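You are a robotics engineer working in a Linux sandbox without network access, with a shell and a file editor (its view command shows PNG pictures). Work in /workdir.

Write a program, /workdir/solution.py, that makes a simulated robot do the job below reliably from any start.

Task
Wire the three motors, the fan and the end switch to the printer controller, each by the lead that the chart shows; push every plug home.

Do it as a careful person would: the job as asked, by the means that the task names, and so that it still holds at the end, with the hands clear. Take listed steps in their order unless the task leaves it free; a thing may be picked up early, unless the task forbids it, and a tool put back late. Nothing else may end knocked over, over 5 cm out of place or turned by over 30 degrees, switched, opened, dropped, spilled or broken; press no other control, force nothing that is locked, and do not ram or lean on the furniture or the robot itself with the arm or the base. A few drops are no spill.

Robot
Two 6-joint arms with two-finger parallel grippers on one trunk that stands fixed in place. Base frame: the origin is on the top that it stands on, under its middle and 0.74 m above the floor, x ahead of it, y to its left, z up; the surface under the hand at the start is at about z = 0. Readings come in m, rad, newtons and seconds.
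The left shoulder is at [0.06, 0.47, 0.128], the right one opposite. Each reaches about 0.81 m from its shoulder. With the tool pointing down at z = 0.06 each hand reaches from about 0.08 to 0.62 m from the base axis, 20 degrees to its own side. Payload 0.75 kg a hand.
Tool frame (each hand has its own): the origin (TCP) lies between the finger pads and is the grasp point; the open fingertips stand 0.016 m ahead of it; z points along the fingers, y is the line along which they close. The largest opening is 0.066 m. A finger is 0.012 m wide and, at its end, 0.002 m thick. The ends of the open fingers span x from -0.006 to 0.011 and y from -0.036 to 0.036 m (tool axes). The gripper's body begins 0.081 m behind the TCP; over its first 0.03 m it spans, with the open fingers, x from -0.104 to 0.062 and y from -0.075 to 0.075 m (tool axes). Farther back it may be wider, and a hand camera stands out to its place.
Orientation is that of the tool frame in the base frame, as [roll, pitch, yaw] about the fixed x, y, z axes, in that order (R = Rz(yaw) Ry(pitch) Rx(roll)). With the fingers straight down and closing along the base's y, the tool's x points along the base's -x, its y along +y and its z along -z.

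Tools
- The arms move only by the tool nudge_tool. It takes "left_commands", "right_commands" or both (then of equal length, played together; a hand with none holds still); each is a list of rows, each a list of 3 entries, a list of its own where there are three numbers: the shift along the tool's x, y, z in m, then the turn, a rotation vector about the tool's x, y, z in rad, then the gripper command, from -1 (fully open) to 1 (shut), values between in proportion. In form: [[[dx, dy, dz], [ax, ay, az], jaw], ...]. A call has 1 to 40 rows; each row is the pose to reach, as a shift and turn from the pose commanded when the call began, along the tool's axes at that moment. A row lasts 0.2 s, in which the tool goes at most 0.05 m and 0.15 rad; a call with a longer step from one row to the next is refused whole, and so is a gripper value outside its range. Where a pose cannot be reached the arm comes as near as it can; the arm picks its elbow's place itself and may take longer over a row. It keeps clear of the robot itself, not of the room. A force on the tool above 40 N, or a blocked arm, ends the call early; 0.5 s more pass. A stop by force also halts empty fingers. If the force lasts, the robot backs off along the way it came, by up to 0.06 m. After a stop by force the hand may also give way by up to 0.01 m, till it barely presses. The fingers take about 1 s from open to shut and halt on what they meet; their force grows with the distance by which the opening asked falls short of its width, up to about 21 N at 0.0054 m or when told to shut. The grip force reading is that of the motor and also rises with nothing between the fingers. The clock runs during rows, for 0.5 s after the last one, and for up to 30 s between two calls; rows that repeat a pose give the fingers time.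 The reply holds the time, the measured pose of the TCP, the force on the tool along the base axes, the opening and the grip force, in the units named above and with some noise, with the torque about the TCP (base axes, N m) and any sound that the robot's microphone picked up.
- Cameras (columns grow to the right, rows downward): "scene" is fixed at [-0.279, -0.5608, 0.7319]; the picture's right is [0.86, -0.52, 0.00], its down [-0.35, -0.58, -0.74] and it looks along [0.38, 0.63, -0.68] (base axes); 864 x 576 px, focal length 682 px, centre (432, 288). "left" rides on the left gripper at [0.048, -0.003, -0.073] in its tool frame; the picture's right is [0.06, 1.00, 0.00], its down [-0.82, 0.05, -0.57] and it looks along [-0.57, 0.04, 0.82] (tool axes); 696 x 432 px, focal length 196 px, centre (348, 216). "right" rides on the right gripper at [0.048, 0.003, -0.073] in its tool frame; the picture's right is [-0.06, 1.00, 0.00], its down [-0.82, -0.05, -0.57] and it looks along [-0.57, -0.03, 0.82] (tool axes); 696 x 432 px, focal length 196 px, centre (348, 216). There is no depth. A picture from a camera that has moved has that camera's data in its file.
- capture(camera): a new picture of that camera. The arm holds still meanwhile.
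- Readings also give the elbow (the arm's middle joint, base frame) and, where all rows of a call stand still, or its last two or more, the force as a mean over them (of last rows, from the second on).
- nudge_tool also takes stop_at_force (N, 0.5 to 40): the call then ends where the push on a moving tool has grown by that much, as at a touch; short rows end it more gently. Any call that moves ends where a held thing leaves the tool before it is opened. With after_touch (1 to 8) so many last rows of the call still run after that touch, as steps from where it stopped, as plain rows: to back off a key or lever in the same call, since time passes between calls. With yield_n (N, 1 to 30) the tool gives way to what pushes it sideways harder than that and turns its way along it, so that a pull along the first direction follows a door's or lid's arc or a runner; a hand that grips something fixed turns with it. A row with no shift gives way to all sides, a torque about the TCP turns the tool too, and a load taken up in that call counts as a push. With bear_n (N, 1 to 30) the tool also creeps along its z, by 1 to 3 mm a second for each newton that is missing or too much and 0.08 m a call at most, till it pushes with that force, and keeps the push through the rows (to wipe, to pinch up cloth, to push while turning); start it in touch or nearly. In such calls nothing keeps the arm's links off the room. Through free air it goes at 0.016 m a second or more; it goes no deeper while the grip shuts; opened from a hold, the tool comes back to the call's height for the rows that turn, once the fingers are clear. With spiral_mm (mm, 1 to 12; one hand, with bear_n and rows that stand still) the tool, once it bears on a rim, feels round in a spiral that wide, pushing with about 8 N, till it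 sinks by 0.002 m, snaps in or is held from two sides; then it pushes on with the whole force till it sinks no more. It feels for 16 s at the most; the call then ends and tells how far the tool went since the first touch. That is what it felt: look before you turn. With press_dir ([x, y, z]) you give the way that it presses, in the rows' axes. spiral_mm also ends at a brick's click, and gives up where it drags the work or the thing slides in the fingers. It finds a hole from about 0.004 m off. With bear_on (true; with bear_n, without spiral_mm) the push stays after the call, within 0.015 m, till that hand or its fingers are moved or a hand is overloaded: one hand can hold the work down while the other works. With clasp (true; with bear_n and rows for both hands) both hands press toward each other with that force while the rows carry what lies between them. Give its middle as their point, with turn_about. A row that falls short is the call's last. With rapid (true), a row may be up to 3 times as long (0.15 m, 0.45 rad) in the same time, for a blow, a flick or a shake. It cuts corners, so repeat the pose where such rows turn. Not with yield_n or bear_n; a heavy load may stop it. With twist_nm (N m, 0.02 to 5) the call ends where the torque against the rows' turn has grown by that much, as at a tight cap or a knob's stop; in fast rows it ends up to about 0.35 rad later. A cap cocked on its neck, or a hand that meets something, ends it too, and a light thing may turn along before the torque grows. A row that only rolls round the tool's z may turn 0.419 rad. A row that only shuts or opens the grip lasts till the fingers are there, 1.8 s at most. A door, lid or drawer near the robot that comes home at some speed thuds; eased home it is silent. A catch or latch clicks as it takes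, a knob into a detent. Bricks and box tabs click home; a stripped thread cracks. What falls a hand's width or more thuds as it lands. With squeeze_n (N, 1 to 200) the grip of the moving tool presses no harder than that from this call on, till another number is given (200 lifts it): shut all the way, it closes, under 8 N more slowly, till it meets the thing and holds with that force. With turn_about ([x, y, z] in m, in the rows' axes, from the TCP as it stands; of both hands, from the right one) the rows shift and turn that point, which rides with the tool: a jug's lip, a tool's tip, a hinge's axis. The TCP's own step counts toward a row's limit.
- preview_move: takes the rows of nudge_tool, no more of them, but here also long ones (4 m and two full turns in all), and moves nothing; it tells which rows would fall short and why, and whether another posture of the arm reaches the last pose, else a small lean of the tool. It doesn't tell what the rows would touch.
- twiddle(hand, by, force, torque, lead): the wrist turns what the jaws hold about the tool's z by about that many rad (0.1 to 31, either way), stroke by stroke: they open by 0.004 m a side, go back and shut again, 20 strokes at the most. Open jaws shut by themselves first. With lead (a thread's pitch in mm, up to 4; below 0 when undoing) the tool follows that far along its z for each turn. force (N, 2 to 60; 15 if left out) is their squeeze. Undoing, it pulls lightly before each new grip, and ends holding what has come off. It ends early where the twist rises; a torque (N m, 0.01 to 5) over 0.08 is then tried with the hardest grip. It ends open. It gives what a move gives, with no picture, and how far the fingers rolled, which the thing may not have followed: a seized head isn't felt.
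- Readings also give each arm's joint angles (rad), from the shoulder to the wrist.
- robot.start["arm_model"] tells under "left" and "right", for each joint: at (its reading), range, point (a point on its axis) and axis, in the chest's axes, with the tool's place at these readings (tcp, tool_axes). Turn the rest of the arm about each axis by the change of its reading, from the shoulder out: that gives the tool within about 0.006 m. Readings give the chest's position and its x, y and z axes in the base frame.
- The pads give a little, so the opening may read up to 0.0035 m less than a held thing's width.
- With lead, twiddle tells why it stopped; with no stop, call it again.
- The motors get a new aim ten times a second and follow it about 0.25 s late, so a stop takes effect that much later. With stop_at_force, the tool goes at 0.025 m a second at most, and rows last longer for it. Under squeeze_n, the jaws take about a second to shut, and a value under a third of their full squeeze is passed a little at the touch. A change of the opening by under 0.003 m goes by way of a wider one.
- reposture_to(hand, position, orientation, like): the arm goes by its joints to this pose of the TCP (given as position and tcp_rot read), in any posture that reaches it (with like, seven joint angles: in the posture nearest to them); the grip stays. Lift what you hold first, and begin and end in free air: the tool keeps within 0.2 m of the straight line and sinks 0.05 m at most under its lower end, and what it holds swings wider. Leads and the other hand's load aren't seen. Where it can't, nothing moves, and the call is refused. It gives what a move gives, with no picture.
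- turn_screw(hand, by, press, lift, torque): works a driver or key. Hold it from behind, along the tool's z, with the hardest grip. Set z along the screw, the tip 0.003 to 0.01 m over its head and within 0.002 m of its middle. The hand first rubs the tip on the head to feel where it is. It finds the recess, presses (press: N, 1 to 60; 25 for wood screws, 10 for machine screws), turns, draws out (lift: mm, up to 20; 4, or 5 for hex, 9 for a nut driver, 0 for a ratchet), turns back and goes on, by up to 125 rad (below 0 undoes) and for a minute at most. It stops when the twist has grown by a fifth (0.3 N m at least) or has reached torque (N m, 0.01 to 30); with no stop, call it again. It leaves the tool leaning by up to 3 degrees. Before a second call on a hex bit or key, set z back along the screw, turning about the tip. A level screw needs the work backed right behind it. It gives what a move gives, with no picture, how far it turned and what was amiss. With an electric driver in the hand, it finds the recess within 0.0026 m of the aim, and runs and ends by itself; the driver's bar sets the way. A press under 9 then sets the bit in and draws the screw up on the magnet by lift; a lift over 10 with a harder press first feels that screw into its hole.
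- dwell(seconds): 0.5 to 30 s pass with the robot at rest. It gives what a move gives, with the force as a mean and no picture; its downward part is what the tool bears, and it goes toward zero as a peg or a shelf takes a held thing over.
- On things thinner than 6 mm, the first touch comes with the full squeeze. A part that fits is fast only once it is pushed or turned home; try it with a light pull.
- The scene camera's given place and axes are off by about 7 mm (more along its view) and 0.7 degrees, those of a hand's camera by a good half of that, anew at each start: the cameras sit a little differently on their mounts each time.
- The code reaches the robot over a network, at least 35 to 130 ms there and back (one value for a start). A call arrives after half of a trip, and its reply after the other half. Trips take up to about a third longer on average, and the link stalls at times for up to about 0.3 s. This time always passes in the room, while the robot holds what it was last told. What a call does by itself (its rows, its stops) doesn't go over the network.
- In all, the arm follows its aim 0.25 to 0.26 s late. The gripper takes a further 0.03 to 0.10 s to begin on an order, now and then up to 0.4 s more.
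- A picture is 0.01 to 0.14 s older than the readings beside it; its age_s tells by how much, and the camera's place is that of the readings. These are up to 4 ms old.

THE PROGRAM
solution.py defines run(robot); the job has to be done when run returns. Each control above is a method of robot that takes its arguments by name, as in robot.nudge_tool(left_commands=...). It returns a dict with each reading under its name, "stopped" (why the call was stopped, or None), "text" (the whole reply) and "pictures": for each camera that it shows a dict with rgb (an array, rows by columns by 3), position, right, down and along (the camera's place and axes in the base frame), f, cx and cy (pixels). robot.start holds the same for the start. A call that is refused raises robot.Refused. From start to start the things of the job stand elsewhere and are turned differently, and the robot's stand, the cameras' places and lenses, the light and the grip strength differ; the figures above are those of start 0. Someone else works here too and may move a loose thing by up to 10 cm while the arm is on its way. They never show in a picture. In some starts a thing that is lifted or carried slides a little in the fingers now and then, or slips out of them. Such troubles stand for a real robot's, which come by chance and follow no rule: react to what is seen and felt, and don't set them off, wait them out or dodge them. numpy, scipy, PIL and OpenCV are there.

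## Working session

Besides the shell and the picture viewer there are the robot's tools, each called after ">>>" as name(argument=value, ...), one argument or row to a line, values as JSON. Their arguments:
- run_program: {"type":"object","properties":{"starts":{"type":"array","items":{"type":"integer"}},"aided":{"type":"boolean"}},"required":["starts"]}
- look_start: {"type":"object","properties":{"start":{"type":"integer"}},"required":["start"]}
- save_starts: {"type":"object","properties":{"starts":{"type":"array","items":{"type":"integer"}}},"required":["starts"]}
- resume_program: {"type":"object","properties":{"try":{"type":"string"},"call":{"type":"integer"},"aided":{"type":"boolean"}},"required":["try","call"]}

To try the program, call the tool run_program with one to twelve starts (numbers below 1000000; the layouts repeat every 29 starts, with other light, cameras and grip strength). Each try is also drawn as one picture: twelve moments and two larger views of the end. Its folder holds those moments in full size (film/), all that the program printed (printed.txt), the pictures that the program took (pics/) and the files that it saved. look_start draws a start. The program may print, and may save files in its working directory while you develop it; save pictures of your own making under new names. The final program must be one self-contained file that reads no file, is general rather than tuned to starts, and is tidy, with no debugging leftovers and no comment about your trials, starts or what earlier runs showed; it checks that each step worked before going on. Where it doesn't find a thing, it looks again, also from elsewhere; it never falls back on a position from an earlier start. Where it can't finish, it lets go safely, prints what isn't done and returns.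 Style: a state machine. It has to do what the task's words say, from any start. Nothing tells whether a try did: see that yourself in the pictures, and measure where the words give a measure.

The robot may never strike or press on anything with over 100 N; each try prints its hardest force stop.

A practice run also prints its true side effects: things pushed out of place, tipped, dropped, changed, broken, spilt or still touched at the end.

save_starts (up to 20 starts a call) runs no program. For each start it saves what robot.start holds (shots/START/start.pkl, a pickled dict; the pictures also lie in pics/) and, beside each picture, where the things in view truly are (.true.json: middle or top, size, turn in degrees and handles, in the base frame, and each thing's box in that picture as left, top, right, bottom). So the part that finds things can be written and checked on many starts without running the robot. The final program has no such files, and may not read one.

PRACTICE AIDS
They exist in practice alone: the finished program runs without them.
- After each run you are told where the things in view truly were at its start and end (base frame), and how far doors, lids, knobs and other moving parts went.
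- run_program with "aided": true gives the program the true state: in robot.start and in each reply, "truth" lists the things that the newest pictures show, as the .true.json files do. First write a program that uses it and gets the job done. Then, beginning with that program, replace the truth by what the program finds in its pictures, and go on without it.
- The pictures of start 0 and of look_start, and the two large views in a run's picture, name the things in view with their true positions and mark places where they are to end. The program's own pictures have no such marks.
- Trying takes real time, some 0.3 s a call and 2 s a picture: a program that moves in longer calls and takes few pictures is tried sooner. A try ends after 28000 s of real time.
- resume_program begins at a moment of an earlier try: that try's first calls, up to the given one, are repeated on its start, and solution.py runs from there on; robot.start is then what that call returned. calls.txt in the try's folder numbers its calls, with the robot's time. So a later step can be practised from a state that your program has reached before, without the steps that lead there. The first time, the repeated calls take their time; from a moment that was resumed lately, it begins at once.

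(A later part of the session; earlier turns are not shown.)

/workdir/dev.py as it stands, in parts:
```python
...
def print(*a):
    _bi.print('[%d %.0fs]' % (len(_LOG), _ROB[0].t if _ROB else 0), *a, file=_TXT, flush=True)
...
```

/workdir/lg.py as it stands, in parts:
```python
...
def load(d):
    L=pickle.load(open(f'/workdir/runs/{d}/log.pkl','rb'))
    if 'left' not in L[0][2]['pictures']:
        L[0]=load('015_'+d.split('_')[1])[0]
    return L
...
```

View /workdir/runs/022_start29/film.png

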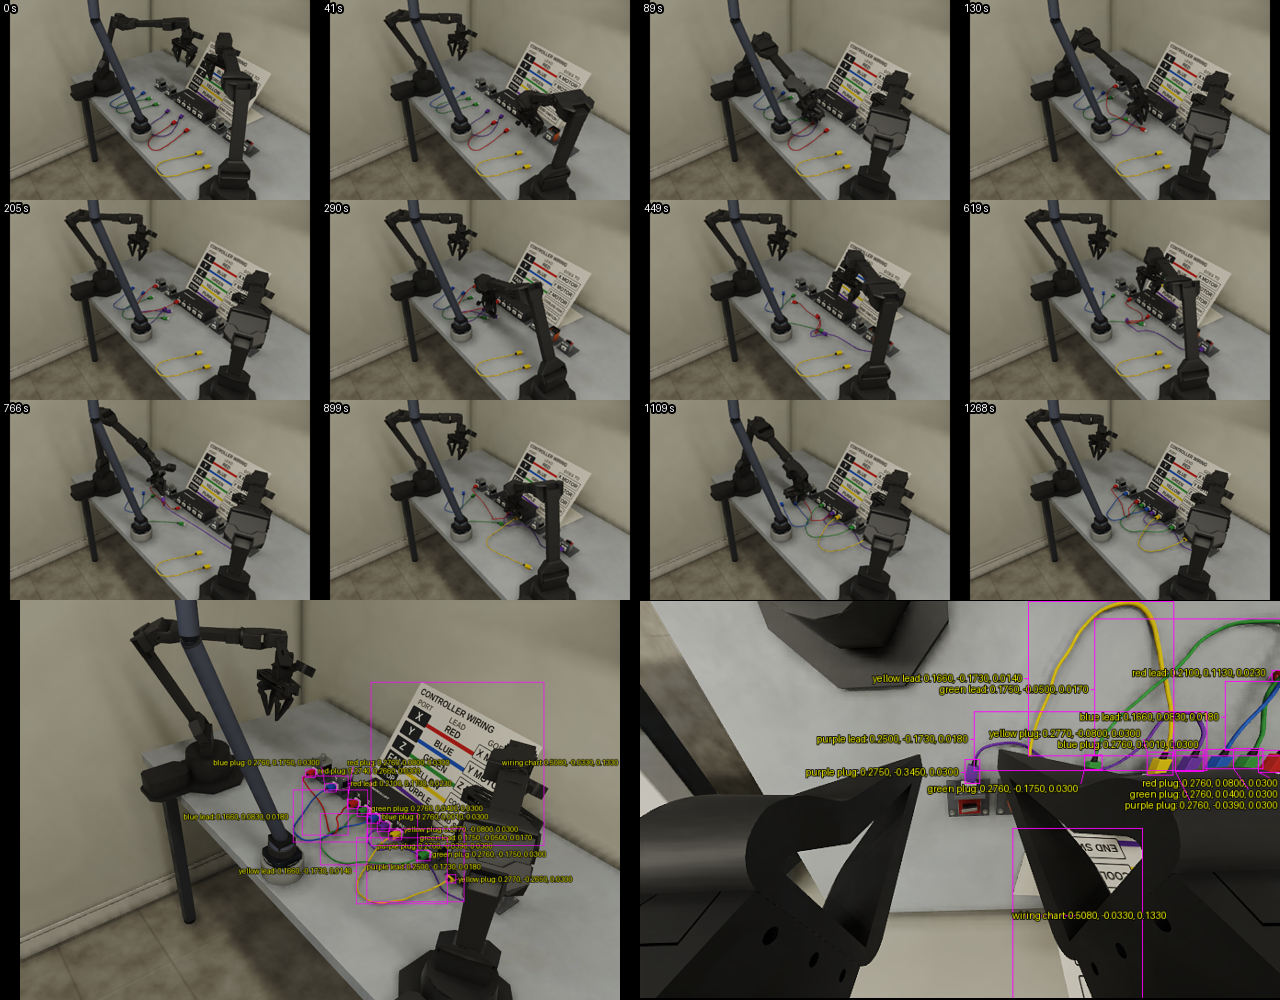

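```bash
cd /workdir && cat > sk.py <<'EOF'
# sk.py run : skew of seated plugs over time (changes only)
import sys
from lg import *
for run in sys.argv[1:]:
    L=load(run); last={}
    print('==',run)
    for i,l in enumerate(L):
        T=l[2].get('truth')
        if not T: continue
        for x in T:
            if x['name'].endswith(' plug'):
                c=x['centre']
                if c[0]>0.268 and 0.026<c[2]<0.034:
                    key=(x['name'],round(c[1]/0.04) if abs(c[1])<0.14 else np.sign(c[1]))
                    sk=(x['yaw']+180)%180-90
                    v=(sk,x['tilt']-90)
                    o=last.get(key)
                    if o is None and max(map(abs,v))>4 or o is not None and max(abs(v[0]-o[0]),abs(v[1]-o[1]))>=3:
                        print(i,l[0],x['name'],c,v); last[key]=v
                    elif o is None: last[key]=v
EOF
python sk.py 022_start29 022_start37 022_start30 022_start38 | cut -c1-120
```

```text
== 022_start29
290 nudge_tool purple plug [0.276, -0.349, 0.03] (-3.0, 0)
465 nudge_tool red plug [0.276, 0.269, 0.03] (3.0, -1)
561 nudge_tool red plug [0.269, 0.269, 0.029] (-1.0, 1)
597 nudge_tool purple plug [0.275, -0.345, 0.03] (-18.0, 0)
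609 nudge_tool red plug [0.275, 0.266, 0.03] (14.0, 0)
639 nudge_tool red plug [0.275, 0.265, 0.03] (17.0, 0)
676 nudge_tool purple plug [0.27, -0.04, 0.029] (0.0, 2)
676 nudge_tool purple plug [0.275, -0.345, 0.03] (-16.0, 0)
677 nudge_tool purple plug [0.271, -0.04, 0.029] (0.0, 2)
677 nudge_tool purple plug [0.275, -0.345, 0.03] (-16.0, 0)
678 nudge_tool purple plug [0.273, -0.04, 0.029] (0.0, 2)
678 nudge_tool purple plug [0.275, -0.345, 0.03] (-16.0, 0)
679 nudge_tool purple plug [0.276, -0.04, 0.03] (0.0, 2)
679 nudge_tool purple plug [0.275, -0.345, 0.03] (-16.0, 0)
680 nudge_tool purple plug [0.276, -0.04, 0.03] (0.0, 2)
680 nudge_tool purple plug [0.275, -0.345, 0.03] (-16.0, 0)
681 nudge_tool purple plug [0.276, -0.04, 0.03] (0.0, 2)
681 nudge_tool purple plug [0.275, -0.345, 0.03] (-16.0, 0)
682 nudge_tool purple plug [0.276, -0.04, 0.03] (0.0, 1)
682 nudge_tool purple plug [0.275, -0.345, 0.03] (-16.0, 0)
683 nudge_tool purple plug [0.276, -0.04, 0.03] (0.0, 1)
683 nudge_tool purple plug [0.275, -0.345, 0.03] (-16.0, 0)
684 capture purple plug [0.276, -0.04, 0.03] (0.0, 1)
684 capture purple plug [0.275, -0.345, 0.03] (-16.0, 0)
685 preview_move purple plug [0.276, -0.04, 0.03] (0.0, 1)
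685 preview_move purple plug [0.275, -0.345, 0.03] (-16.0, 0)
686 nudge_tool purple plug [0.276, -0.04, 0.03] (0.0, 1)
686 nudge_tool purple plug [0.275, -0.345, 0.03] (-16.0, 0)
687 capture purple plug [0.276, -0.04, 0.03] (0.0, 1)
687 capture purple plug [0.275, -0.345, 0.03] (-16.0, 0)
688 preview_move purple plug [0.276, -0.04, 0.03] (0.0, 1)
688 preview_move purple plug [0.275, -0.345, 0.03] (-16.0, 0)
689 nudge_tool purple plug [0.276, -0.04, 0.03] (0.0, 1)
689 nudge_tool purple plug [0.275, -0.345, 0.03] (-16.0, 0)
690 capture purple plug [0.276, -0.04, 0.03] (0.0, 1)
690 capture purple plug [0.275, -0.345, 0.03] (-16.0, 0)
691 preview_move purple plug [0.276, -0.04, 0.03] (0.0, 1)
691 preview_move purple plug [0.275, -0.345, 0.03] (-16.0, 0)
692 nudge_tool purple plug [0.276, -0.04, 0.03] (0.0, 1)
692 nudge_tool purple plug [0.275, -0.345, 0.03] (-16.0, 0)
693 nudge_tool purple plug [0.276, -0.04, 0.03] (0.0, 1)
693 nudge_tool purple plug [0.275, -0.345, 0.03] (-16.0, 0)
694 nudge_tool purple plug [0.276, -0.04, 0.03] (0.0, 1)
694 nudge_tool purple plug [0.275, -0.345, 0.03] (-16.0, 0)
695 nudge_tool purple plug [0.276, -0.04, 0.03] (0.0, 1)
695 nudge_tool purple plug [0.275, -0.345, 0.03] (-16.0, 0)
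696 capture purple plug [0.276, -0.04, 0.03] (0.0, 1)
696 capture purple plug [0.275, -0.345, 0.03] (-16.0, 0)
697 preview_move purple plug [0.276, -0.04, 0.03] (0.0, 1)
697 preview_move purple plug [0.275, -0.345, 0.03] (-16.0, 0)
698 nudge_tool purple plug [0.276, -0.04, 0.03] (0.0, 1)
698 nudge_tool purple plug [0.275, -0.345, 0.03] (-16.0, 0)
699 preview_move purple plug [0.276, -0.04, 0.03] (0.0, 1)
699 preview_move purple plug [0.275, -0.345, 0.03] (-16.0, 0)
700 nudge_tool purple plug [0.276, -0.04, 0.03] (0.0, 1)
700 nudge_tool purple plug [0.275, -0.345, 0.03] (-16.0, 0)
701 capture purple plug [0.276, -0.04, 0.03] (0.0, 1)
701 capture purple plug [0.275, -0.345, 0.03] (-16.0, 0)
702 nudge_tool purple plug [0.276, -0.04, 0.03] (0.0, 1)
702 nudge_tool purple plug [0.275, -0.345, 0.03] (-16.0, 0)
703 nudge_tool purple plug [0.276, -0.04, 0.03] (0.0, 1)
703 nudge_tool purple plug [0.275, -0.345, 0.03] (-16.0, 0)
704 capture purple plug [0.276, -0.04, 0.03] (0.0, 1)
704 capture purple plug [0.275, -0.345, 0.03] (-16.0, 0)
705 nudge_tool purple plug [0.276, -0.04, 0.03] (0.0, 1)
705 nudge_tool purple plug [0.275, -0.345, 0.03] (-16.0, 0)
706 nudge_tool purple plug [0.276, -0.04, 0.03] (0.0, 1)
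706 nudge_tool purple plug [0.275, -0.345, 0.03] (-16.0, 0)
707 nudge_tool purple plug [0.276, -0.04, 0.03] (0.0, 1)
707 nudge_tool purple plug [0.275, -0.345, 0.03] (-16.0, 0)
708 nudge_tool purple plug [0.276, -0.04, 0.03] (0.0, 1)
708 nudge_tool purple plug [0.275, -0.345, 0.03] (-16.0, 0)
709 nudge_tool purple plug [0.276, -0.04, 0.03] (0.0, 1)
709 nudge_tool purple plug [0.275, -0.345, 0.03] (-16.0, 0)
710 nudge_tool purple plug [0.276, -0.04, 0.03] (0.0, 1)
710 nudge_tool purple plug [0.275, -0.345, 0.03] (-16.0, 0)
711 nudge_tool purple plug [0.276, -0.04, 0.03] (0.0, 1)
711 nudge_tool purple plug [0.275, -0.345, 0.03] (-16.0, 0)
712 nudge_tool purple plug [0.276, -0.04, 0.03] (0.0, 1)
712 nudge_tool purple plug [0.275, -0.345, 0.03] (-16.0, 0)
713 nudge_tool purple plug [0.276, -0.04, 0.03] (0.0, 1)
713 nudge_tool purple plug [0.275, -0.345, 0.03] (-16.0, 0)
714 nudge_tool purple plug [0.276, -0.04, 0.03] (0.0, 1)
714 nudge_tool purple plug [0.275, -0.345, 0.03] (-16.0, 0)
715 nudge_tool purple plug [0.276, -0.04, 0.03] (0.0, 1)
715 nudge_tool purple plug [0.275, -0.345, 0.03] (-16.0, 0)
716 nudge_tool purple plug [0.276, -0.04, 0.03] (0.0, 1)
716 nudge_tool purple plug [0.275, -0.345, 0.03] (-16.0, 0)
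717 nudge_tool purple plug [0.276, -0.04, 0.03] (0.0, 1)
717 nudge_tool purple plug [0.275, -0.345, 0.03] (-16.0, 0)
718 nudge_tool purple plug [0.276, -0.04, 0.03] (0.0, 1)
718 nudge_tool purple plug [0.275, -0.345, 0.03] (-16.0, 0)
719 nudge_tool purple plug [0.276, -0.04, 0.03] (0.0, 1)
719 nudge_tool purple plug [0.275, -0.345, 0.03] (-16.0, 0)
720 capture purple plug [0.276, -0.04, 0.03] (0.0, 1)
720 capture purple plug [0.275, -0.345, 0.03] (-16.0, 0)
721 preview_move purple plug [0.276, -0.04, 0.03] (0.0, 1)
721 preview_move purple plug [0.275, -0.345, 0.03] (-16.0, 0)
722 nudge_tool purple plug [0.276, -0.04, 0.03] (0.0, 1)
722 nudge_tool purple plug [0.275, -0.345, 0.03] (-16.0, 0)
723 capture purple plug [0.276, -0.04, 0.03] (0.0, 1)
723 capture purple plug [0.275, -0.345, 0.03] (-16.0, 0)
724 preview_move purple plug [0.276, -0.04, 0.03] (0.0, 1)
724 preview_move purple plug [0.275, -0.345, 0.03] (-16.0, 0)
725 nudge_tool purple plug [0.276, -0.04, 0.03] (0.0, 1)
725 nudge_tool purple plug [0.275, -0.345, 0.03] (-16.0, 0)
726 capture purple plug [0.276, -0.04, 0.03] (0.0, 1)
726 capture purple plug [0.275, -0.345, 0.03] (-16.0, 0)
727 preview_move purple plug [0.276, -0.04, 0.03] (0.0, 1)
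727 preview_move purple plug [0.275, -0.345, 0.03] (-16.0, 0)
728 nudge_tool purple plug [0.276, -0.04, 0.03] (0.0, 1)
728 nudge_tool purple plug [0.275, -0.345, 0.03] (-16.0, 0)
729 nudge_tool purple plug [0.276, -0.04, 0.03] (0.0, 1)
729 nudge_tool purple plug [0.275, -0.345, 0.03] (-16.0, 0)
730 nudge_tool purple plug [0.276, -0.04, 0.03] (0.0, 1)
730 nudge_tool purple plug [0.275, -0.345, 0.03] (-16.0, 0)
731 nudge_tool purple plug [0.276, -0.04, 0.03] (0.0, 1)
731 nudge_tool purple plug [0.275, -0.345, 0.03] (-16.0, 0)
732 capture purple plug [0.276, -0.04, 0.03] (0.0, 1)
732 capture purple plug [0.275, -0.345, 0.03] (-16.0, 0)
733 preview_move purple plug [0.276, -0.04, 0.03] (0.0, 1)
733 preview_move purple plug [0.275, -0.345, 0.03] (-16.0, 0)
734 nudge_tool purple plug [0.276, -0.04, 0.03] (0.0, 1)
734 nudge_tool purple plug [0.275, -0.345, 0.03] (-16.0, 0)
735 preview_move purple plug [0.276, -0.04, 0.03] (0.0, 1)
735 preview_move purple plug [0.275, -0.345, 0.03] (-16.0, 0)
736 nudge_tool purple plug [0.276, -0.04, 0.03] (0.0, 1)
736 nudge_tool purple plug [0.275, -0.345, 0.03] (-16.0, 0)
737 capture purple plug [0.276, -0.04, 0.03] (0.0, 1)
737 capture purple plug [0.275, -0.345, 0.03] (-16.0, 0)
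738 nudge_tool purple plug [0.276, -0.04, 0.03] (0.0, 1)
738 nudge_tool purple plug [0.275, -0.345, 0.03] (-16.0, 0)
739 nudge_tool purple plug [0.276, -0.04, 0.03] (0.0, 1)
739 nudge_tool purple plug [0.275, -0.345, 0.03] (-16.0, 0)
740 capture purple plug [0.276, -0.04, 0.03] (0.0, 1)
740 capture purple plug [0.275, -0.345, 0.03] (-16.0, 0)
741 nudge_tool purple plug [0.276, -0.04, 0.03] (0.0, 1)
741 nudge_tool purple plug [0.275, -0.345, 0.03] (-16.0, 0)
742 nudge_tool purple plug [0.276, -0.04, 0.03] (0.0, 1)
742 nudge_tool purple plug [0.275, -0.345, 0.03] (-16.0, 0)
743 nudge_tool purple plug [0.276, -0.04, 0.03] (0.0, 1)
743 nudge_tool purple plug [0.275, -0.345, 0.03] (-16.0, 0)
744 nudge_tool purple plug [0.276, -0.04, 0.03] (0.0, 1)
744 nudge_tool purple plug [0.275, -0.345, 0.03] (-16.0, 0)
745 nudge_tool purple plug [0.276, -0.04, 0.03] (0.0, 1)
745 nudge_tool purple plug [0.275, -0.345, 0.03] (-16.0, 0)
746 nudge_tool purple plug [0.276, -0.04, 0.03] (0.0, 1)
746 nudge_tool purple plug [0.275, -0.345, 0.03] (-16.0, 0)
747 nudge_tool purple plug [0.276, -0.04, 0.03] (0.0, 1)
747 nudge_tool purple plug [0.275, -0.345, 0.03] (-16.0, 0)
748 nudge_tool purple plug [0.276, -0.04, 0.03] (0.0, 1)
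748 nudge_tool purple plug [0.275, -0.345, 0.03] (-16.0, 0)
749 nudge_tool purple plug [0.276, -0.04, 0.03] (0.0, 1)
749 nudge_tool purple plug [0.275, -0.345, 0.03] (-16.0, 0)
750 nudge_tool purple plug [0.276, -0.04, 0.03] (0.0, 1)
750 nudge_tool purple plug [0.275, -0.345, 0.03] (-16.0, 0)
751 nudge_tool purple plug [0.276, -0.04, 0.03] (0.0, 1)
751 nudge_tool purple plug [0.275, -0.345, 0.03] (-16.0, 0)
752 nudge_tool purple plug [0.276, -0.04, 0.03] (0.0, 1)
752 nudge_tool purple plug [0.275, -0.345, 0.03] (-16.0, 0)
753 nudge_tool purple plug [0.276, -0.04, 0.03] (0.0, 1)
753 nudge_tool purple plug [0.275, -0.345, 0.03] (-16.0, 0)
754 capture purple plug [0.276, -0.04, 0.03] (0.0, 1)
754 capture purple plug [0.275, -0.345, 0.03] (-16.0, 0)
755 preview_move purple plug [0.276, -0.04, 0.03] (0.0, 1)
755 preview_move purple plug [0.275, -0.345, 0.03] (-16.0, 0)
756 nudge_tool purple plug [0.276, -0.04, 0.03] (0.0, 1)
756 nudge_tool purple plug [0.275, -0.345, 0.03] (-16.0, 0)
757 preview_move purple plug [0.276, -0.04, 0.03] (0.0, 1)
757 preview_move purple plug [0.275, -0.345, 0.03] (-16.0, 0)
758 nudge_tool purple plug [0.276, -0.04, 0.03] (0.0, 1)
758 nudge_tool purple plug [0.275, -0.345, 0.03] (-16.0, 0)
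759 capture purple plug [0.276, -0.04, 0.03] (0.0, 1)
759 capture purple plug [0.275, -0.345, 0.03] (-16.0, 0)
760 preview_move purple plug [0.276, -0.04, 0.03] (0.0, 1)
760 preview_move purple plug [0.275, -0.345, 0.03] (-16.0, 0)
761 nudge_tool purple plug [0.276, -0.04, 0.03] (0.0, 1)
761 nudge_tool purple plug [0.275, -0.345, 0.03] (-16.0, 0)
762 capture purple plug [0.276, -0.04, 0.03] (0.0, 1)
762 capture purple plug [0.275, -0.345, 0.03] (-16.0, 0)
763 preview_move purple plug [0.276, -0.04, 0.03] (0.0, 1)
763 preview_move purple plug [0.275, -0.345, 0.03] (-16.0, 0)
764 nudge_tool purple plug [0.276, -0.04, 0.03] (0.0, 1)
764 nudge_tool purple plug [0.275, -0.345, 0.03] (-16.0, 0)
765 capture purple plug [0.276, -0.04, 0.03] (0.0, 1)
765 capture purple plug [0.275, -0.345, 0.03] (-16.0, 0)
766 preview_move purple plug [0.276, -0.04, 0.03] (0.0, 1)
766 preview_move purple plug [0.275, -0.345, 0.03] (-16.0, 0)
767 nudge_tool purple plug [0.276, -0.04, 0.03] (0.0, 1)
767 nudge_tool purple plug [0.275, -0.345, 0.03] (-16.0, 0)
768 capture purple plug [0.276, -0.04, 0.03] (0.0, 1)
768 capture purple plug [0.275, -0.345, 0.03] (-16.0, 0)
769 preview_move purple plug [0.276, -0.04, 0.03] (0.0, 1)
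769 preview_move purple plug [0.275, -0.345, 0.03] (-16.0, 0)
770 nudge_tool purple plug [0.276, -0.04, 0.03] (0.0, 1)
770 nudge_tool purple plug [0.275, -0.345, 0.03] (-16.0, 0)
771 capture purple plug [0.276, -0.04, 0.03] (0.0, 1)
771 capture purple plug [0.275, -0.345, 0.03] (-16.0, 0)
772 preview_move purple plug [0.276, -0.04, 0.03] (0.0, 1)
772 preview_move purple plug [0.275, -0.345, 0.03] (-16.0, 0)
773 nudge_tool purple plug [0.276, -0.04, 0.03] (0.0, 1)
773 nudge_tool purple plug [0.275, -0.345, 0.03] (-16.0, 0)
774 capture purple plug [0.276, -0.04, 0.03] (0.0, 1)
774 capture purple plug [0.275, -0.345, 0.03] (-16.0, 0)
775 preview_move purple plug [0.276, -0.04, 0.03] (0.0, 1)
775 preview_move purple plug [0.275, -0.345, 0.03] (-16.0, 0)
776 nudge_tool purple plug [0.276, -0.04, 0.03] (0.0, 1)
776 nudge_tool purple plug [0.275, -0.345, 0.03] (-16.0, 0)
777 nudge_tool purple plug [0.276, -0.04, 0.029] (0.0, 5)
777 nudge_tool purple plug [0.275, -0.345, 0.03] (-16.0, 0)
778 nudge_tool purple plug [0.276, -0.04, 0.028] (0.0, 5)
778 nudge_tool purple plug [0.275, -0.345, 0.03] (-16.0, 0)
779 nudge_tool purple plug [0.276, -0.04, 0.029] (0.0, 5)
779 nudge_tool purple plug [0.275, -0.345, 0.03] (-16.0, 0)
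780 capture purple plug [0.276, -0.04, 0.029] (0.0, 5)
780 capture purple plug [0.275, -0.345, 0.03] (-16.0, 0)
781 preview_move purple plug [0.276, -0.04, 0.029] (0.0, 5)
781 preview_move purple plug [0.275, -0.345, 0.03] (-16.0, 0)
782 nudge_tool purple plug [0.276, -0.04, 0.029] (0.0, 5)
782 nudge_tool purple plug [0.275, -0.345, 0.03] (-16.0, 0)
783 preview_move purple plug [0.276, -0.04, 0.029] (0.0, 5)
783 preview_move purple plug [0.275, -0.345, 0.03] (-16.0, 0)
784 nudge_tool purple plug [0.276, -0.04, 0.029] (0.0, 5)
784 nudge_tool purple plug [0.275, -0.345, 0.03] (-16.0, 0)
785 capture purple plug [0.276, -0.04, 0.029] (0.0, 5)
785 capture purple plug [0.275, -0.345, 0.03] (-16.0, 0)
786 nudge_tool purple plug [0.276, -0.04, 0.029] (0.0, 5)
786 nudge_tool purple plug [0.275, -0.345, 0.03] (-16.0, 0)
787 nudge_tool purple plug [0.276, -0.04, 0.029] (0.0, 5)
787 nudge_tool purple plug [0.275, -0.345, 0.03] (-16.0, 0)
788 capture purple plug [0.276, -0.04, 0.029] (0.0, 5)
788 capture purple plug [0.275, -0.345, 0.03] (-16.0, 0)
789 nudge_tool purple plug [0.276, -0.04, 0.029] (0.0, 5)
789 nudge_tool purple plug [0.275, -0.345, 0.03] (-16.0, 0)
790 nudge_tool purple plug [0.276, -0.04, 0.029] (0.0, 5)
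790 nudge_tool purple plug [0.275, -0.345, 0.03] (-16.0, 0)
791 nudge_tool purple plug [0.276, -0.04, 0.029] (0.0, 5)
791 nudge_tool purple plug [0.275, -0.345, 0.03] (-16.0, 0)
792 nudge_tool purple plug [0.276, -0.04, 0.029] (0.0, 5)
792 nudge_tool purple plug [0.275, -0.345, 0.03] (-16.0, 0)
793 nudge_tool purple plug [0.276, -0.04, 0.029] (0.0, 5)
793 nudge_tool purple plug [0.275, -0.345, 0.03] (-16.0, 0)
794 nudge_tool purple plug [0.276, -0.04, 0.029] (0.0, 5)
794 nudge_tool purple plug [0.275, -0.345, 0.03] (-16.0, 0)
795 nudge_tool purple plug [0.276, -0.04, 0.029] (0.0, 5)
795 nudge_tool purple plug [0.275, -0.345, 0.03] (-16.0, 0)
796 nudge_tool purple plug [0.276, -0.04, 0.029] (0.0, 5)
796 nudge_tool purple plug [0.275, -0.345, 0.03] (-16.0, 0)
797 nudge_tool purple plug [0.276, -0.04, 0.029] (0.0, 5)
797 nudge_tool purple plug [0.275, -0.345, 0.03] (-16.0, 0)
798 nudge_tool purple plug [0.276, -0.04, 0.029] (0.0, 5)
798 nudge_tool purple plug [0.275, -0.345, 0.03] (-16.0, 0)
799 nudge_tool purple plug [0.276, -0.04, 0.029] (0.0, 5)
799 nudge_tool purple plug [0.275, -0.345, 0.03] (-16.0, 0)
800 nudge_tool purple plug [0.276, -0.04, 0.029] (0.0, 5)
800 nudge_tool purple plug [0.275, -0.345, 0.03] (-16.0, 0)
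801 capture purple plug [0.276, -0.04, 0.029] (0.0, 5)
< truncated lines 259-1066 >
...7.0, 0)
397 nudge_tool purple plug [0.276, -0.349, 0.03] (-3.0, 0)
398 capture purple plug [0.276, -0.042, 0.03] (7.0, 0)
398 capture purple plug [0.276, -0.349, 0.03] (-3.0, 0)
399 nudge_tool purple plug [0.276, -0.042, 0.03] (7.0, 0)
399 nudge_tool purple plug [0.276, -0.349, 0.03] (-3.0, 0)
400 nudge_tool purple plug [0.276, -0.042, 0.03] (7.0, 0)
400 nudge_tool purple plug [0.276, -0.349, 0.03] (-3.0, 0)
401 nudge_tool purple plug [0.276, -0.042, 0.03] (7.0, 0)
401 nudge_tool purple plug [0.276, -0.349, 0.03] (-3.0, 0)
402 nudge_tool purple plug [0.276, -0.042, 0.03] (7.0, 0)
402 nudge_tool purple plug [0.276, -0.349, 0.03] (-3.0, 0)
403 nudge_tool purple plug [0.276, -0.042, 0.03] (7.0, 0)
403 nudge_tool purple plug [0.276, -0.349, 0.03] (-3.0, 0)
404 nudge_tool purple plug [0.276, -0.042, 0.03] (7.0, 0)
404 nudge_tool purple plug [0.276, -0.349, 0.03] (-3.0, 0)
405 nudge_tool purple plug [0.276, -0.042, 0.03] (7.0, 0)
405 nudge_tool purple plug [0.276, -0.349, 0.03] (-3.0, 0)
406 nudge_tool purple plug [0.276, -0.042, 0.03] (7.0, 0)
406 nudge_tool purple plug [0.276, -0.349, 0.03] (-3.0, 0)
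407 nudge_tool purple plug [0.276, -0.042, 0.03] (7.0, 0)
407 nudge_tool purple plug [0.276, -0.349, 0.03] (-3.0, 0)
408 nudge_tool purple plug [0.276, -0.042, 0.03] (7.0, 0)
408 nudge_tool purple plug [0.276, -0.349, 0.03] (-3.0, 0)
409 nudge_tool purple plug [0.276, -0.042, 0.03] (7.0, 0)
409 nudge_tool purple plug [0.276, -0.349, 0.03] (-3.0, 0)
410 nudge_tool purple plug [0.276, -0.042, 0.03] (7.0, 0)
410 nudge_tool purple plug [0.276, -0.349, 0.03] (-3.0, 0)
411 nudge_tool purple plug [0.276, -0.042, 0.03] (7.0, 0)
411 nudge_tool purple plug [0.276, -0.349, 0.03] (-3.0, 0)
412 nudge_tool purple plug [0.276, -0.042, 0.03] (7.0, 0)
412 nudge_tool purple plug [0.276, -0.349, 0.03] (-3.0, 0)
413 nudge_tool purple plug [0.276, -0.042, 0.03] (7.0, 0)
413 nudge_tool purple plug [0.276, -0.349, 0.03] (-3.0, 0)
414 nudge_tool purple plug [0.276, -0.042, 0.03] (7.0, 0)
414 nudge_tool purple plug [0.276, -0.349, 0.03] (-3.0, 0)
415 nudge_tool purple plug [0.276, -0.042, 0.03] (7.0, 0)
415 nudge_tool purple plug [0.276, -0.349, 0.03] (-3.0, 0)
416 nudge_tool purple plug [0.276, -0.042, 0.03] (7.0, 0)
416 nudge_tool purple plug [0.276, -0.349, 0.03] (-3.0, 0)
417 capture purple plug [0.276, -0.042, 0.03] (7.0, 0)
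417 capture purple plug [0.276, -0.349, 0.03] (-3.0, 0)
418 preview_move purple plug [0.276, -0.042, 0.03] (7.0, 0)
418 preview_move purple plug [0.276, -0.349, 0.03] (-3.0, 0)
419 nudge_tool purple plug [0.276, -0.042, 0.03] (7.0, 0)
419 nudge_tool purple plug [0.276, -0.349, 0.03] (-3.0, 0)
420 capture purple plug [0.276, -0.042, 0.03] (7.0, 0)
420 capture purple plug [0.276, -0.349, 0.03] (-3.0, 0)
421 preview_move purple plug [0.276, -0.042, 0.03] (7.0, 0)
421 preview_move purple plug [0.276, -0.349, 0.03] (-3.0, 0)
422 nudge_tool purple plug [0.276, -0.042, 0.03] (7.0, 0)
422 nudge_tool purple plug [0.276, -0.349, 0.03] (-3.0, 0)
423 capture purple plug [0.276, -0.042, 0.03] (7.0, 0)
423 capture purple plug [0.276, -0.349, 0.03] (-3.0, 0)
424 preview_move purple plug [0.276, -0.042, 0.03] (7.0, 0)
424 preview_move purple plug [0.276, -0.349, 0.03] (-3.0, 0)
425 nudge_tool purple plug [0.276, -0.042, 0.03] (7.0, 0)
425 nudge_tool purple plug [0.276, -0.349, 0.03] (-3.0, 0)
426 nudge_tool purple plug [0.276, -0.042, 0.03] (7.0, 0)
426 nudge_tool purple plug [0.276, -0.349, 0.03] (-3.0, 0)
427 nudge_tool purple plug [0.276, -0.042, 0.03] (7.0, 0)
427 nudge_tool purple plug [0.276, -0.349, 0.03] (-3.0, 0)
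428 nudge_tool purple plug [0.276, -0.042, 0.03] (7.0, 0)
428 nudge_tool purple plug [0.276, -0.349, 0.03] (-3.0, 0)
429 capture purple plug [0.276, -0.042, 0.03] (7.0, 0)
429 capture purple plug [0.276, -0.349, 0.03] (-3.0, 0)
430 preview_move purple plug [0.276, -0.042, 0.03] (7.0, 0)
430 preview_move purple plug [0.276, -0.349, 0.03] (-3.0, 0)
431 nudge_tool purple plug [0.276, -0.042, 0.03] (7.0, 0)
431 nudge_tool purple plug [0.276, -0.349, 0.03] (-3.0, 0)
432 preview_move purple plug [0.276, -0.042, 0.03] (7.0, 0)
432 preview_move purple plug [0.276, -0.349, 0.03] (-3.0, 0)
433 nudge_tool purple plug [0.276, -0.042, 0.03] (7.0, 0)
433 nudge_tool purple plug [0.276, -0.349, 0.03] (-3.0, 0)
434 capture purple plug [0.276, -0.042, 0.03] (7.0, 0)
434 capture purple plug [0.276, -0.349, 0.03] (-3.0, 0)
435 nudge_tool purple plug [0.276, -0.042, 0.03] (7.0, 0)
435 nudge_tool purple plug [0.276, -0.349, 0.03] (-3.0, 0)
436 nudge_tool purple plug [0.276, -0.042, 0.03] (7.0, 0)
436 nudge_tool purple plug [0.276, -0.349, 0.03] (-3.0, 0)
437 capture purple plug [0.276, -0.042, 0.03] (7.0, 0)
437 capture purple plug [0.276, -0.349, 0.03] (-3.0, 0)
438 nudge_tool purple plug [0.276, -0.042, 0.03] (7.0, 0)
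438 nudge_tool purple plug [0.276, -0.349, 0.03] (-3.0, 0)
439 nudge_tool purple plug [0.276, -0.042, 0.03] (7.0, 0)
439 nudge_tool purple plug [0.276, -0.349, 0.03] (-3.0, 0)
440 nudge_tool purple plug [0.276, -0.042, 0.03] (7.0, 0)
440 nudge_tool purple plug [0.276, -0.349, 0.03] (-3.0, 0)
441 nudge_tool purple plug [0.276, -0.042, 0.03] (7.0, 0)
441 nudge_tool purple plug [0.276, -0.349, 0.03] (-3.0, 0)
442 nudge_tool purple plug [0.276, -0.042, 0.03] (7.0, 0)
442 nudge_tool purple plug [0.276, -0.349, 0.03] (-3.0, 0)
443 nudge_tool purple plug [0.276, -0.042, 0.03] (7.0, 0)
443 nudge_tool purple plug [0.276, -0.349, 0.03] (-3.0, 0)
444 nudge_tool purple plug [0.276, -0.042, 0.03] (7.0, 0)
444 nudge_tool purple plug [0.276, -0.349, 0.03] (-3.0, 0)
445 nudge_tool purple plug [0.276, -0.042, 0.03] (7.0, 0)
445 nudge_tool purple plug [0.276, -0.349, 0.03] (-3.0, 0)
446 nudge_tool purple plug [0.276, -0.042, 0.03] (7.0, 0)
446 nudge_tool purple plug [0.276, -0.349, 0.03] (-3.0, 0)
447 nudge_tool purple plug [0.276, -0.042, 0.03] (7.0, 0)
447 nudge_tool purple plug [0.276, -0.349, 0.03] (-3.0, 0)
448 nudge_tool purple plug [0.276, -0.042, 0.03] (7.0, 0)
448 nudge_tool purple plug [0.276, -0.349, 0.03] (-3.0, 0)
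449 nudge_tool purple plug [0.276, -0.042, 0.03] (7.0, 0)
449 nudge_tool purple plug [0.276, -0.349, 0.03] (-3.0, 0)
450 nudge_tool purple plug [0.276, -0.042, 0.03] (7.0, 0)
450 nudge_tool purple plug [0.276, -0.349, 0.03] (-3.0, 0)
451 nudge_tool purple plug [0.276, -0.042, 0.03] (7.0, 0)
451 nudge_tool purple plug [0.276, -0.349, 0.03] (-3.0, 0)
452 nudge_tool purple plug [0.276, -0.042, 0.03] (7.0, 0)
452 nudge_tool purple plug [0.276, -0.349, 0.03] (-3.0, 0)
453 nudge_tool purple plug [0.276, -0.042, 0.03] (7.0, 0)
453 nudge_tool purple plug [0.276, -0.349, 0.03] (-3.0, 0)
454 nudge_tool purple plug [0.276, -0.042, 0.03] (7.0, 0)
454 nudge_tool purple plug [0.276, -0.349, 0.03] (-3.0, 0)
455 nudge_tool purple plug [0.276, -0.042, 0.03] (7.0, 0)
455 nudge_tool purple plug [0.276, -0.349, 0.03] (-3.0, 0)
456 capture purple plug [0.276, -0.042, 0.03] (7.0, 0)
456 capture purple plug [0.276, -0.349, 0.03] (-3.0, 0)
457 preview_move purple plug [0.276, -0.042, 0.03] (7.0, 0)
457 preview_move purple plug [0.276, -0.349, 0.03] (-3.0, 0)
458 nudge_tool purple plug [0.276, -0.042, 0.03] (7.0, 0)
458 nudge_tool purple plug [0.276, -0.349, 0.03] (-3.0, 0)
459 capture purple plug [0.276, -0.042, 0.03] (7.0, 0)
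459 capture purple plug [0.276, -0.349, 0.03] (-3.0, 0)
460 preview_move purple plug [0.276, -0.042, 0.03] (7.0, 0)
460 preview_move purple plug [0.276, -0.349, 0.03] (-3.0, 0)
461 nudge_tool purple plug [0.276, -0.042, 0.03] (7.0, 0)
461 nudge_tool purple plug [0.276, -0.349, 0.03] (-3.0, 0)
462 capture purple plug [0.276, -0.042, 0.03] (7.0, 0)
462 capture purple plug [0.276, -0.349, 0.03] (-3.0, 0)
463 preview_move purple plug [0.276, -0.042, 0.03] (7.0, 0)
463 preview_move purple plug [0.276, -0.349, 0.03] (-3.0, 0)
464 nudge_tool purple plug [0.276, -0.042, 0.03] (7.0, 0)
464 nudge_tool purple plug [0.276, -0.349, 0.03] (-3.0, 0)
465 nudge_tool purple plug [0.276, -0.042, 0.03] (7.0, 0)
465 nudge_tool purple plug [0.276, -0.349, 0.03] (-3.0, 0)
466 nudge_tool purple plug [0.276, -0.042, 0.03] (7.0, 0)
466 nudge_tool purple plug [0.276, -0.349, 0.03] (-3.0, 0)
467 nudge_tool purple plug [0.276, -0.042, 0.03] (7.0, 0)
467 nudge_tool purple plug [0.276, -0.349, 0.03] (-3.0, 0)
468 capture purple plug [0.276, -0.042, 0.03] (7.0, 0)
468 capture purple plug [0.276, -0.349, 0.03] (-3.0, 0)
469 preview_move purple plug [0.276, -0.042, 0.03] (7.0, 0)
469 preview_move purple plug [0.276, -0.349, 0.03] (-3.0, 0)
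470 nudge_tool purple plug [0.276, -0.042, 0.03] (7.0, 0)
470 nudge_tool purple plug [0.276, -0.349, 0.03] (-3.0, 0)
471 preview_move purple plug [0.276, -0.042, 0.03] (7.0, 0)
471 preview_move purple plug [0.276, -0.349, 0.03] (-3.0, 0)
472 nudge_tool purple plug [0.276, -0.042, 0.03] (7.0, 0)
472 nudge_tool purple plug [0.276, -0.349, 0.03] (-3.0, 0)
473 capture purple plug [0.276, -0.042, 0.03] (7.0, 0)
473 capture purple plug [0.276, -0.349, 0.03] (-3.0, 0)
474 nudge_tool purple plug [0.276, -0.042, 0.03] (7.0, 0)
474 nudge_tool purple plug [0.276, -0.349, 0.03] (-3.0, 0)
475 nudge_tool purple plug [0.276, -0.042, 0.03] (7.0, 0)
475 nudge_tool purple plug [0.276, -0.349, 0.03] (-3.0, 0)
476 capture purple plug [0.276, -0.042, 0.03] (7.0, 0)
476 capture purple plug [0.276, -0.349, 0.03] (-3.0, 0)
477 nudge_tool purple plug [0.276, -0.042, 0.03] (7.0, 0)
477 nudge_tool purple plug [0.276, -0.349, 0.03] (-3.0, 0)
478 nudge_tool purple plug [0.276, -0.042, 0.03] (7.0, 0)
478 nudge_tool purple plug [0.276, -0.349, 0.03] (-3.0, 0)
479 nudge_tool purple plug [0.276, -0.042, 0.03] (7.0, 0)
479 nudge_tool purple plug [0.276, -0.349, 0.03] (-3.0, 0)
480 nudge_tool purple plug [0.276, -0.042, 0.03] (7.0, 0)
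480 nudge_tool purple plug [0.276, -0.349, 0.03] (-3.0, 0)
481 nudge_tool purple plug [0.276, -0.042, 0.03] (7.0, 0)
481 nudge_tool purple plug [0.276, -0.349, 0.03] (-3.0, 0)
482 nudge_tool purple plug [0.276, -0.042, 0.03] (7.0, 0)
482 nudge_tool purple plug [0.276, -0.349, 0.03] (-3.0, 0)
483 nudge_tool purple plug [0.276, -0.042, 0.03] (7.0, 0)
483 nudge_tool purple plug [0.276, -0.349, 0.03] (-3.0, 0)
484 nudge_tool purple plug [0.276, -0.042, 0.03] (7.0, 0)
484 nudge_tool purple plug [0.276, -0.349, 0.03] (-3.0, 0)
485 nudge_tool purple plug [0.276, -0.042, 0.03] (7.0, 0)
485 nudge_tool purple plug [0.276, -0.349, 0.03] (-3.0, 0)
486 nudge_tool purple plug [0.276, -0.042, 0.03] (7.0, 0)
486 nudge_tool purple plug [0.276, -0.349, 0.03] (-3.0, 0)
487 nudge_tool purple plug [0.276, -0.042, 0.03] (7.0, 0)
487 nudge_tool purple plug [0.276, -0.349, 0.03] (-3.0, 0)
488 nudge_tool purple plug [0.276, -0.042, 0.03] (7.0, 0)
488 nudge_tool purple plug [0.276, -0.349, 0.03] (-3.0, 0)
489 capture purple plug [0.276, -0.042, 0.03] (7.0, 0)
489 capture purple plug [0.276, -0.349, 0.03] (-3.0, 0)
490 preview_move purple plug [0.276, -0.042, 0.03] (7.0, 0)
490 preview_move purple plug [0.276, -0.349, 0.03] (-3.0, 0)
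491 nudge_tool purple plug [0.276, -0.042, 0.03] (7.0, 0)
491 nudge_tool purple plug [0.276, -0.349, 0.03] (-3.0, 0)
492 capture purple plug [0.276, -0.042, 0.03] (7.0, 0)
492 capture purple plug [0.276, -0.349, 0.03] (-3.0, 0)
493 preview_move purple plug [0.276, -0.042, 0.03] (7.0, 0)
493 preview_move purple plug [0.276, -0.349, 0.03] (-3.0, 0)
494 nudge_tool purple plug [0.276, -0.042, 0.03] (7.0, 0)
494 nudge_tool purple plug [0.276, -0.349, 0.03] (-3.0, 0)
495 capture purple plug [0.276, -0.042, 0.03] (7.0, 0)
495 capture purple plug [0.276, -0.349, 0.03] (-3.0, 0)
496 preview_move purple plug [0.276, -0.042, 0.03] (7.0, 0)
496 preview_move purple plug [0.276, -0.349, 0.03] (-3.0, 0)
497 nudge_tool purple plug [0.276, -0.042, 0.03] (7.0, 0)
497 nudge_tool purple plug [0.276, -0.349, 0.03] (-3.0, 0)
498 capture purple plug [0.276, -0.042, 0.03] (7.0, 0)
498 capture purple plug [0.276, -0.349, 0.03] (-3.0, 0)
499 preview_move purple plug [0.276, -0.042, 0.03] (7.0, 0)
499 preview_move purple plug [0.276, -0.349, 0.03] (-3.0, 0)
500 nudge_tool purple plug [0.276, -0.042, 0.03] (7.0, 0)
500 nudge_tool purple plug [0.276, -0.349, 0.03] (-3.0, 0)
501 capture purple plug [0.276, -0.042, 0.03] (7.0, 0)
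501 capture purple plug [0.276, -0.349, 0.03] (-3.0, 0)
502 preview_move purple plug [0.276, -0.042, 0.03] (7.0, 0)
502 preview_move purple plug [0.276, -0.349, 0.03] (-3.0, 0)
503 nudge_tool purple plug [0.276, -0.042, 0.03] (7.0, 0)
503 nudge_tool purple plug [0.276, -0.349, 0.03] (-3.0, 0)
504 capture purple plug [0.276, -0.042, 0.03] (7.0, 0)
504 capture purple plug [0.276, -0.349, 0.03] (-3.0, 0)
505 preview_move purple plug [0.276, -0.042, 0.03] (7.0, 0)
505 preview_move purple plug [0.276, -0.349, 0.03] (-3.0, 0)
506 nudge_tool purple plug [0.276, -0.042, 0.03] (7.0, 0)
506 nudge_tool purple plug [0.276, -0.349, 0.03] (-3.0, 0)
507 capture purple plug [0.276, -0.042, 0.03] (7.0, 0)
507 capture purple plug [0.276, -0.349, 0.03] (-3.0, 0)
508 preview_move purple plug [0.276, -0.042, 0.03] (7.0, 0)
508 preview_move purple plug [0.276, -0.349, 0.03] (-3.0, 0)
509 nudge_tool purple plug [0.276, -0.042, 0.03] (7.0, 0)
509 nudge_tool purple plug [0.276, -0.349, 0.03] (-3.0, 0)
510 preview_move purple plug [0.276, -0.042, 0.03] (7.0, 0)
510 preview_move purple plug [0.276, -0.349, 0.03] (-3.0, 0)
511 nudge_tool purple plug [0.276, -0.042, 0.03] (7.0, 0)
511 nudge_tool purple plug [0.276, -0.349, 0.03] (-3.0, 0)
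512 capture purple plug [0.276, -0.042, 0.03] (7.0, 0)
512 capture purple plug [0.276, -0.349, 0.03] (-3.0, 0)
513 preview_move purple plug [0.276, -0.042, 0.03] (7.0, 0)
513 preview_move purple plug [0.276, -0.349, 0.03] (-3.0, 0)
514 nudge_tool purple plug [0.276, -0.042, 0.03] (7.0, 0)
514 nudge_tool purple plug [0.276, -0.349, 0.03] (-3.0, 0)
515 capture purple plug [0.276, -0.042, 0.03] (7.0, 0)
515 capture purple plug [0.276, -0.349, 0.03] (-3.0, 0)
516 preview_move purple plug [0.276, -0.042, 0.03] (7.0, 0)
516 preview_move purple plug [0.276, -0.349, 0.03] (-3.0, 0)
517 nudge_tool purple plug [0.276, -0.042, 0.03] (7.0, 0)
517 nudge_tool purple plug [0.276, -0.349, 0.03] (-3.0, 0)
518 capture purple plug [0.276, -0.042, 0.03] (7.0, 0)
518 capture purple plug [0.276, -0.349, 0.03] (-3.0, 0)
519 preview_move purple plug [0.276, -0.042, 0.03] (7.0, 0)
519 preview_move purple plug [0.276, -0.349, 0.03] (-3.0, 0)
520 nudge_tool purple plug [0.276, -0.042, 0.03] (7.0, 0)
520 nudge_tool purple plug [0.276, -0.349, 0.03] (-3.0, 0)
521 capture purple plug [0.276, -0.042, 0.03] (7.0, 0)
521 capture purple plug [0.276, -0.349, 0.03] (-3.0, 0)
522 preview_move purple plug [0.276, -0.042, 0.03] (7.0, 0)
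522 preview_move purple plug [0.276, -0.349, 0.03] (-3.0, 0)
523 nudge_tool purple plug [0.276, -0.042, 0.03] (7.0, 0)
523 nudge_tool purple plug [0.276, -0.349, 0.03] (-3.0, 0)
524 preview_move purple plug [0.276, -0.042, 0.03] (7.0, 0)
524 preview_move purple plug [0.276, -0.349, 0.03] (-3.0, 0)
525 nudge_tool purple plug [0.276, -0.042, 0.03] (7.0, 0)
525 nudge_tool purple plug [0.276, -0.349, 0.03] (-3.0, 0)
```

```bash
cd /workdir && sed -i "s/key=(x\['name'\],.*/key=(x['name'],abs(c[1]-0.025)<0.12)/" sk.py && python sk.py 022_start29 022_start37 022_start30 022_start38 | cut -c1-100 | head -50; for s in 29 37 30 38; do echo $s; grep -h "seated fit" runs/022_start$s/notes.txt | tail -10 | cut -c1-110; done
```

```text
== 022_start29
290 nudge_tool purple plug [0.276, -0.349, 0.03] (-3.0, 0)
465 nudge_tool red plug [0.276, 0.269, 0.03] (3.0, -1)
561 nudge_tool red plug [0.269, 0.269, 0.029] (-1.0, 1)
597 nudge_tool purple plug [0.275, -0.345, 0.03] (-18.0, 0)
609 nudge_tool red plug [0.275, 0.266, 0.03] (14.0, 0)
639 nudge_tool red plug [0.275, 0.265, 0.03] (17.0, 0)
777 nudge_tool purple plug [0.276, -0.04, 0.029] (0.0, 5)
884 nudge_tool green plug [0.272, 0.04, 0.03] (0.0, -1)
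974 nudge_tool purple plug [0.276, -0.039, 0.03] (-4.0, 1)
989 nudge_tool green plug [0.276, -0.175, 0.03] (-1.0, 0)
1014 nudge_tool red plug [0.276, 0.08, 0.03] (0.0, 0)
== 022_start37
522 nudge_tool red plug [0.275, 0.268, 0.031] (8.0, -4)
== 022_start30
455 nudge_tool red plug [0.274, 0.318, 0.027] (5.0, 10)
458 nudge_tool red plug [0.274, 0.317, 0.028] (8.0, 7)
476 nudge_tool blue plug [0.27, 0.225, 0.03] (0.0, -1)
== 022_start38
251 nudge_tool purple plug [0.276, -0.042, 0.03] (7.0, 0)
251 nudge_tool purple plug [0.276, -0.349, 0.03] (-3.0, 0)
328 nudge_tool yellow plug [0.27, -0.264, 0.029] (0.0, 3)
29
[1020 1241s]    seated fit [-1.809 -4.175  0.06 ] 13.397555364406953 0.9999999526530348 0.987987987987988
[1023 1243s]    seated fit [-0.295  0.225 -0.008] 0.6773880828939531 0.9999999553556506 0.9751461988304093
[1026 1245s]    seated fit [-0.002 -0.023  0.076] 0.2489395780276903 0.9999999552742 0.9751824817518249
[1029 1247s]    seated fit [-0.097  0.193  0.04 ] -0.31366557518786176 0.9999999550219958 0.9727272727272728
[1032 1248s]    seated fit [-0.17   0.33   0.022] -1.7638441123176367 0.9999999550735711 0.9700787401574803
[1035 1250s]    seated fit [-0.65   0.902  0.037] -3.376945451063259 0.999999955216794 0.9661764705882353
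[1040 1258s]    seated fit [ 0.066 -0.234  0.057] 0.10673728347456955 0.9999999550403811 0.9727793696275072
[1043 1260s]    seated fit [ 0.347  0.46  -0.02 ] -1.3877480614287876 0.9999999546773133 0.9730496453900709
[1046 1262s]    seated fit [ 0.603 -0.187  0.015] -0.19270798468085773 0.9999999548839739 0.9836512261580381
[1049 1264s]    seated fit [-1.172  4.143  0.033] -13.850858093290547 0.9999999525097452 0.9789196310935442
37
[545 660s]    seated fit [-0.494 -2.065  0.015] 9.121240807156923 0.9999999523923742 0.9820261437908496
[548 663s]    seated fit [ 0.24   0.265 -0.006] 0.2072688792582833 0.9999999545256507 0.9716193656093489
[551 665s]    seated fit [-0.035  0.781  0.035] 1.4433782721231754 0.9999999543829431 0.9828767123287672
[554 667s]    seated fit [0.072 0.436 0.006] -0.25596271401530984 0.9999999544170658 0.984182776801406
[557 669s]    seated fit [0.22  0.026 0.004] 0.3683408177831428 0.9999999547906544 0.9676898222940227
[560 671s]    seated fit [-0.139  0.355  0.044] 1.4478280161057915 0.9999999544894622 0.9725363489499192
[565 678s]    seated fit [-0.334 -0.265  0.04 ] 0.1955338912387528 0.9999999552685535 0.9825268817204301
[568 681s]    seated fit [-0.004 -0.125  0.016] -0.3758217694121394 0.9999999547846962 0.9699140401146131
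[571 683s]    seated fit [-0.246  0.528  0.09 ] -0.29814937966311794 0.9999999548473764 0.9820936639118457
[574 685s]    seated fit [-0.036 -0.034  0.029] 0.007550479137116307 0.99999995533733 0.9669876203576341
30
[489 574s]    seated fit [-3.769 -2.579 -0.078] 8.036830508243822 0.9999999549992302 1.0
[492 576s]    seated fit [0.526 0.354 0.025] -0.34189568378381485 0.9999999552429031 0.967741935483871
[495 579s]    seated fit [-0.197  0.38   0.06 ] 0.5664596446794163 0.9999999549184666 0.9782293178519593
[498 580s]    seated fit [-0.359  0.146  0.031] 0.21323553601794376 0.999999955077797 0.9653679653679653
[501 582s]    seated fit [0.259 0.092 0.023] 0.41835000423573476 0.9999999552320338 0.9756795422031473
[504 584s]    seated fit [-0.254  0.174  0.047] 1.0896853475721902 0.9999999548946937 0.9694323144104804
[507 586s]    seated fit [-0.194 -0.338  0.043] -0.04875720830847604 0.9999999551327393 0.9812138728323699
[512 594s]    seated fit [ 0.031 -0.388 -0.019] 0.25834306853369127 0.9999999547276668 0.9653916211293261
[515 596s]    seated fit [ 0.15  -0.551  0.024] -0.5492079107540249 0.9999999544951859 0.9837837837837838
[518 598s]    seated fit [-0.191 -0.41   0.005] -0.8651820609117977 0.9999999544941169 0.9632867132867133
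38
[493 556s]    seated fit [-0.162 -0.027  0.034] 1.6099058897357779 0.9999999543273218 0.987460815047022
[496 559s]    seated fit [-0.348  0.378 -0.046] 0.1352925443127557 0.9999999546913365 0.986784140969163
[499 561s]    seated fit [-0.226  0.268  0.043] 0.6147244225027666 0.9999999547305833 0.9861751152073732
[502 562s]    seated fit [-0.117 -0.332 -0.002] -0.21278187420466674 0.954546246195271 0.9782270606531882
[505 564s]    seated fit [-0.089  0.048 -0.039] 0.762687277647496 0.9999999550227681 0.9777448071216617
[508 566s]    seated fit [-1.011 -1.953 -0.029] 6.696080770770446 0.9999999528450816 0.975
[513 573s]    seated fit [-0.095 -0.336  0.061] 0.44937063494211316 0.9999999557596123 0.9659574468085106
[516 575s]    seated fit [ 0.174 -0.006  0.03 ] -0.2509282006014894 0.9999999553618985 0.95900439238653
[519 577s]    seated fit [-0.235 -0.12   0.122] -0.23675897939617818 0.9999999548888019 0.9794419970631424
[522 579s]    seated fit [0.125 0.705 0.049] -2.7363727881955167 0.9999999555751102 0.9523099850968704
```

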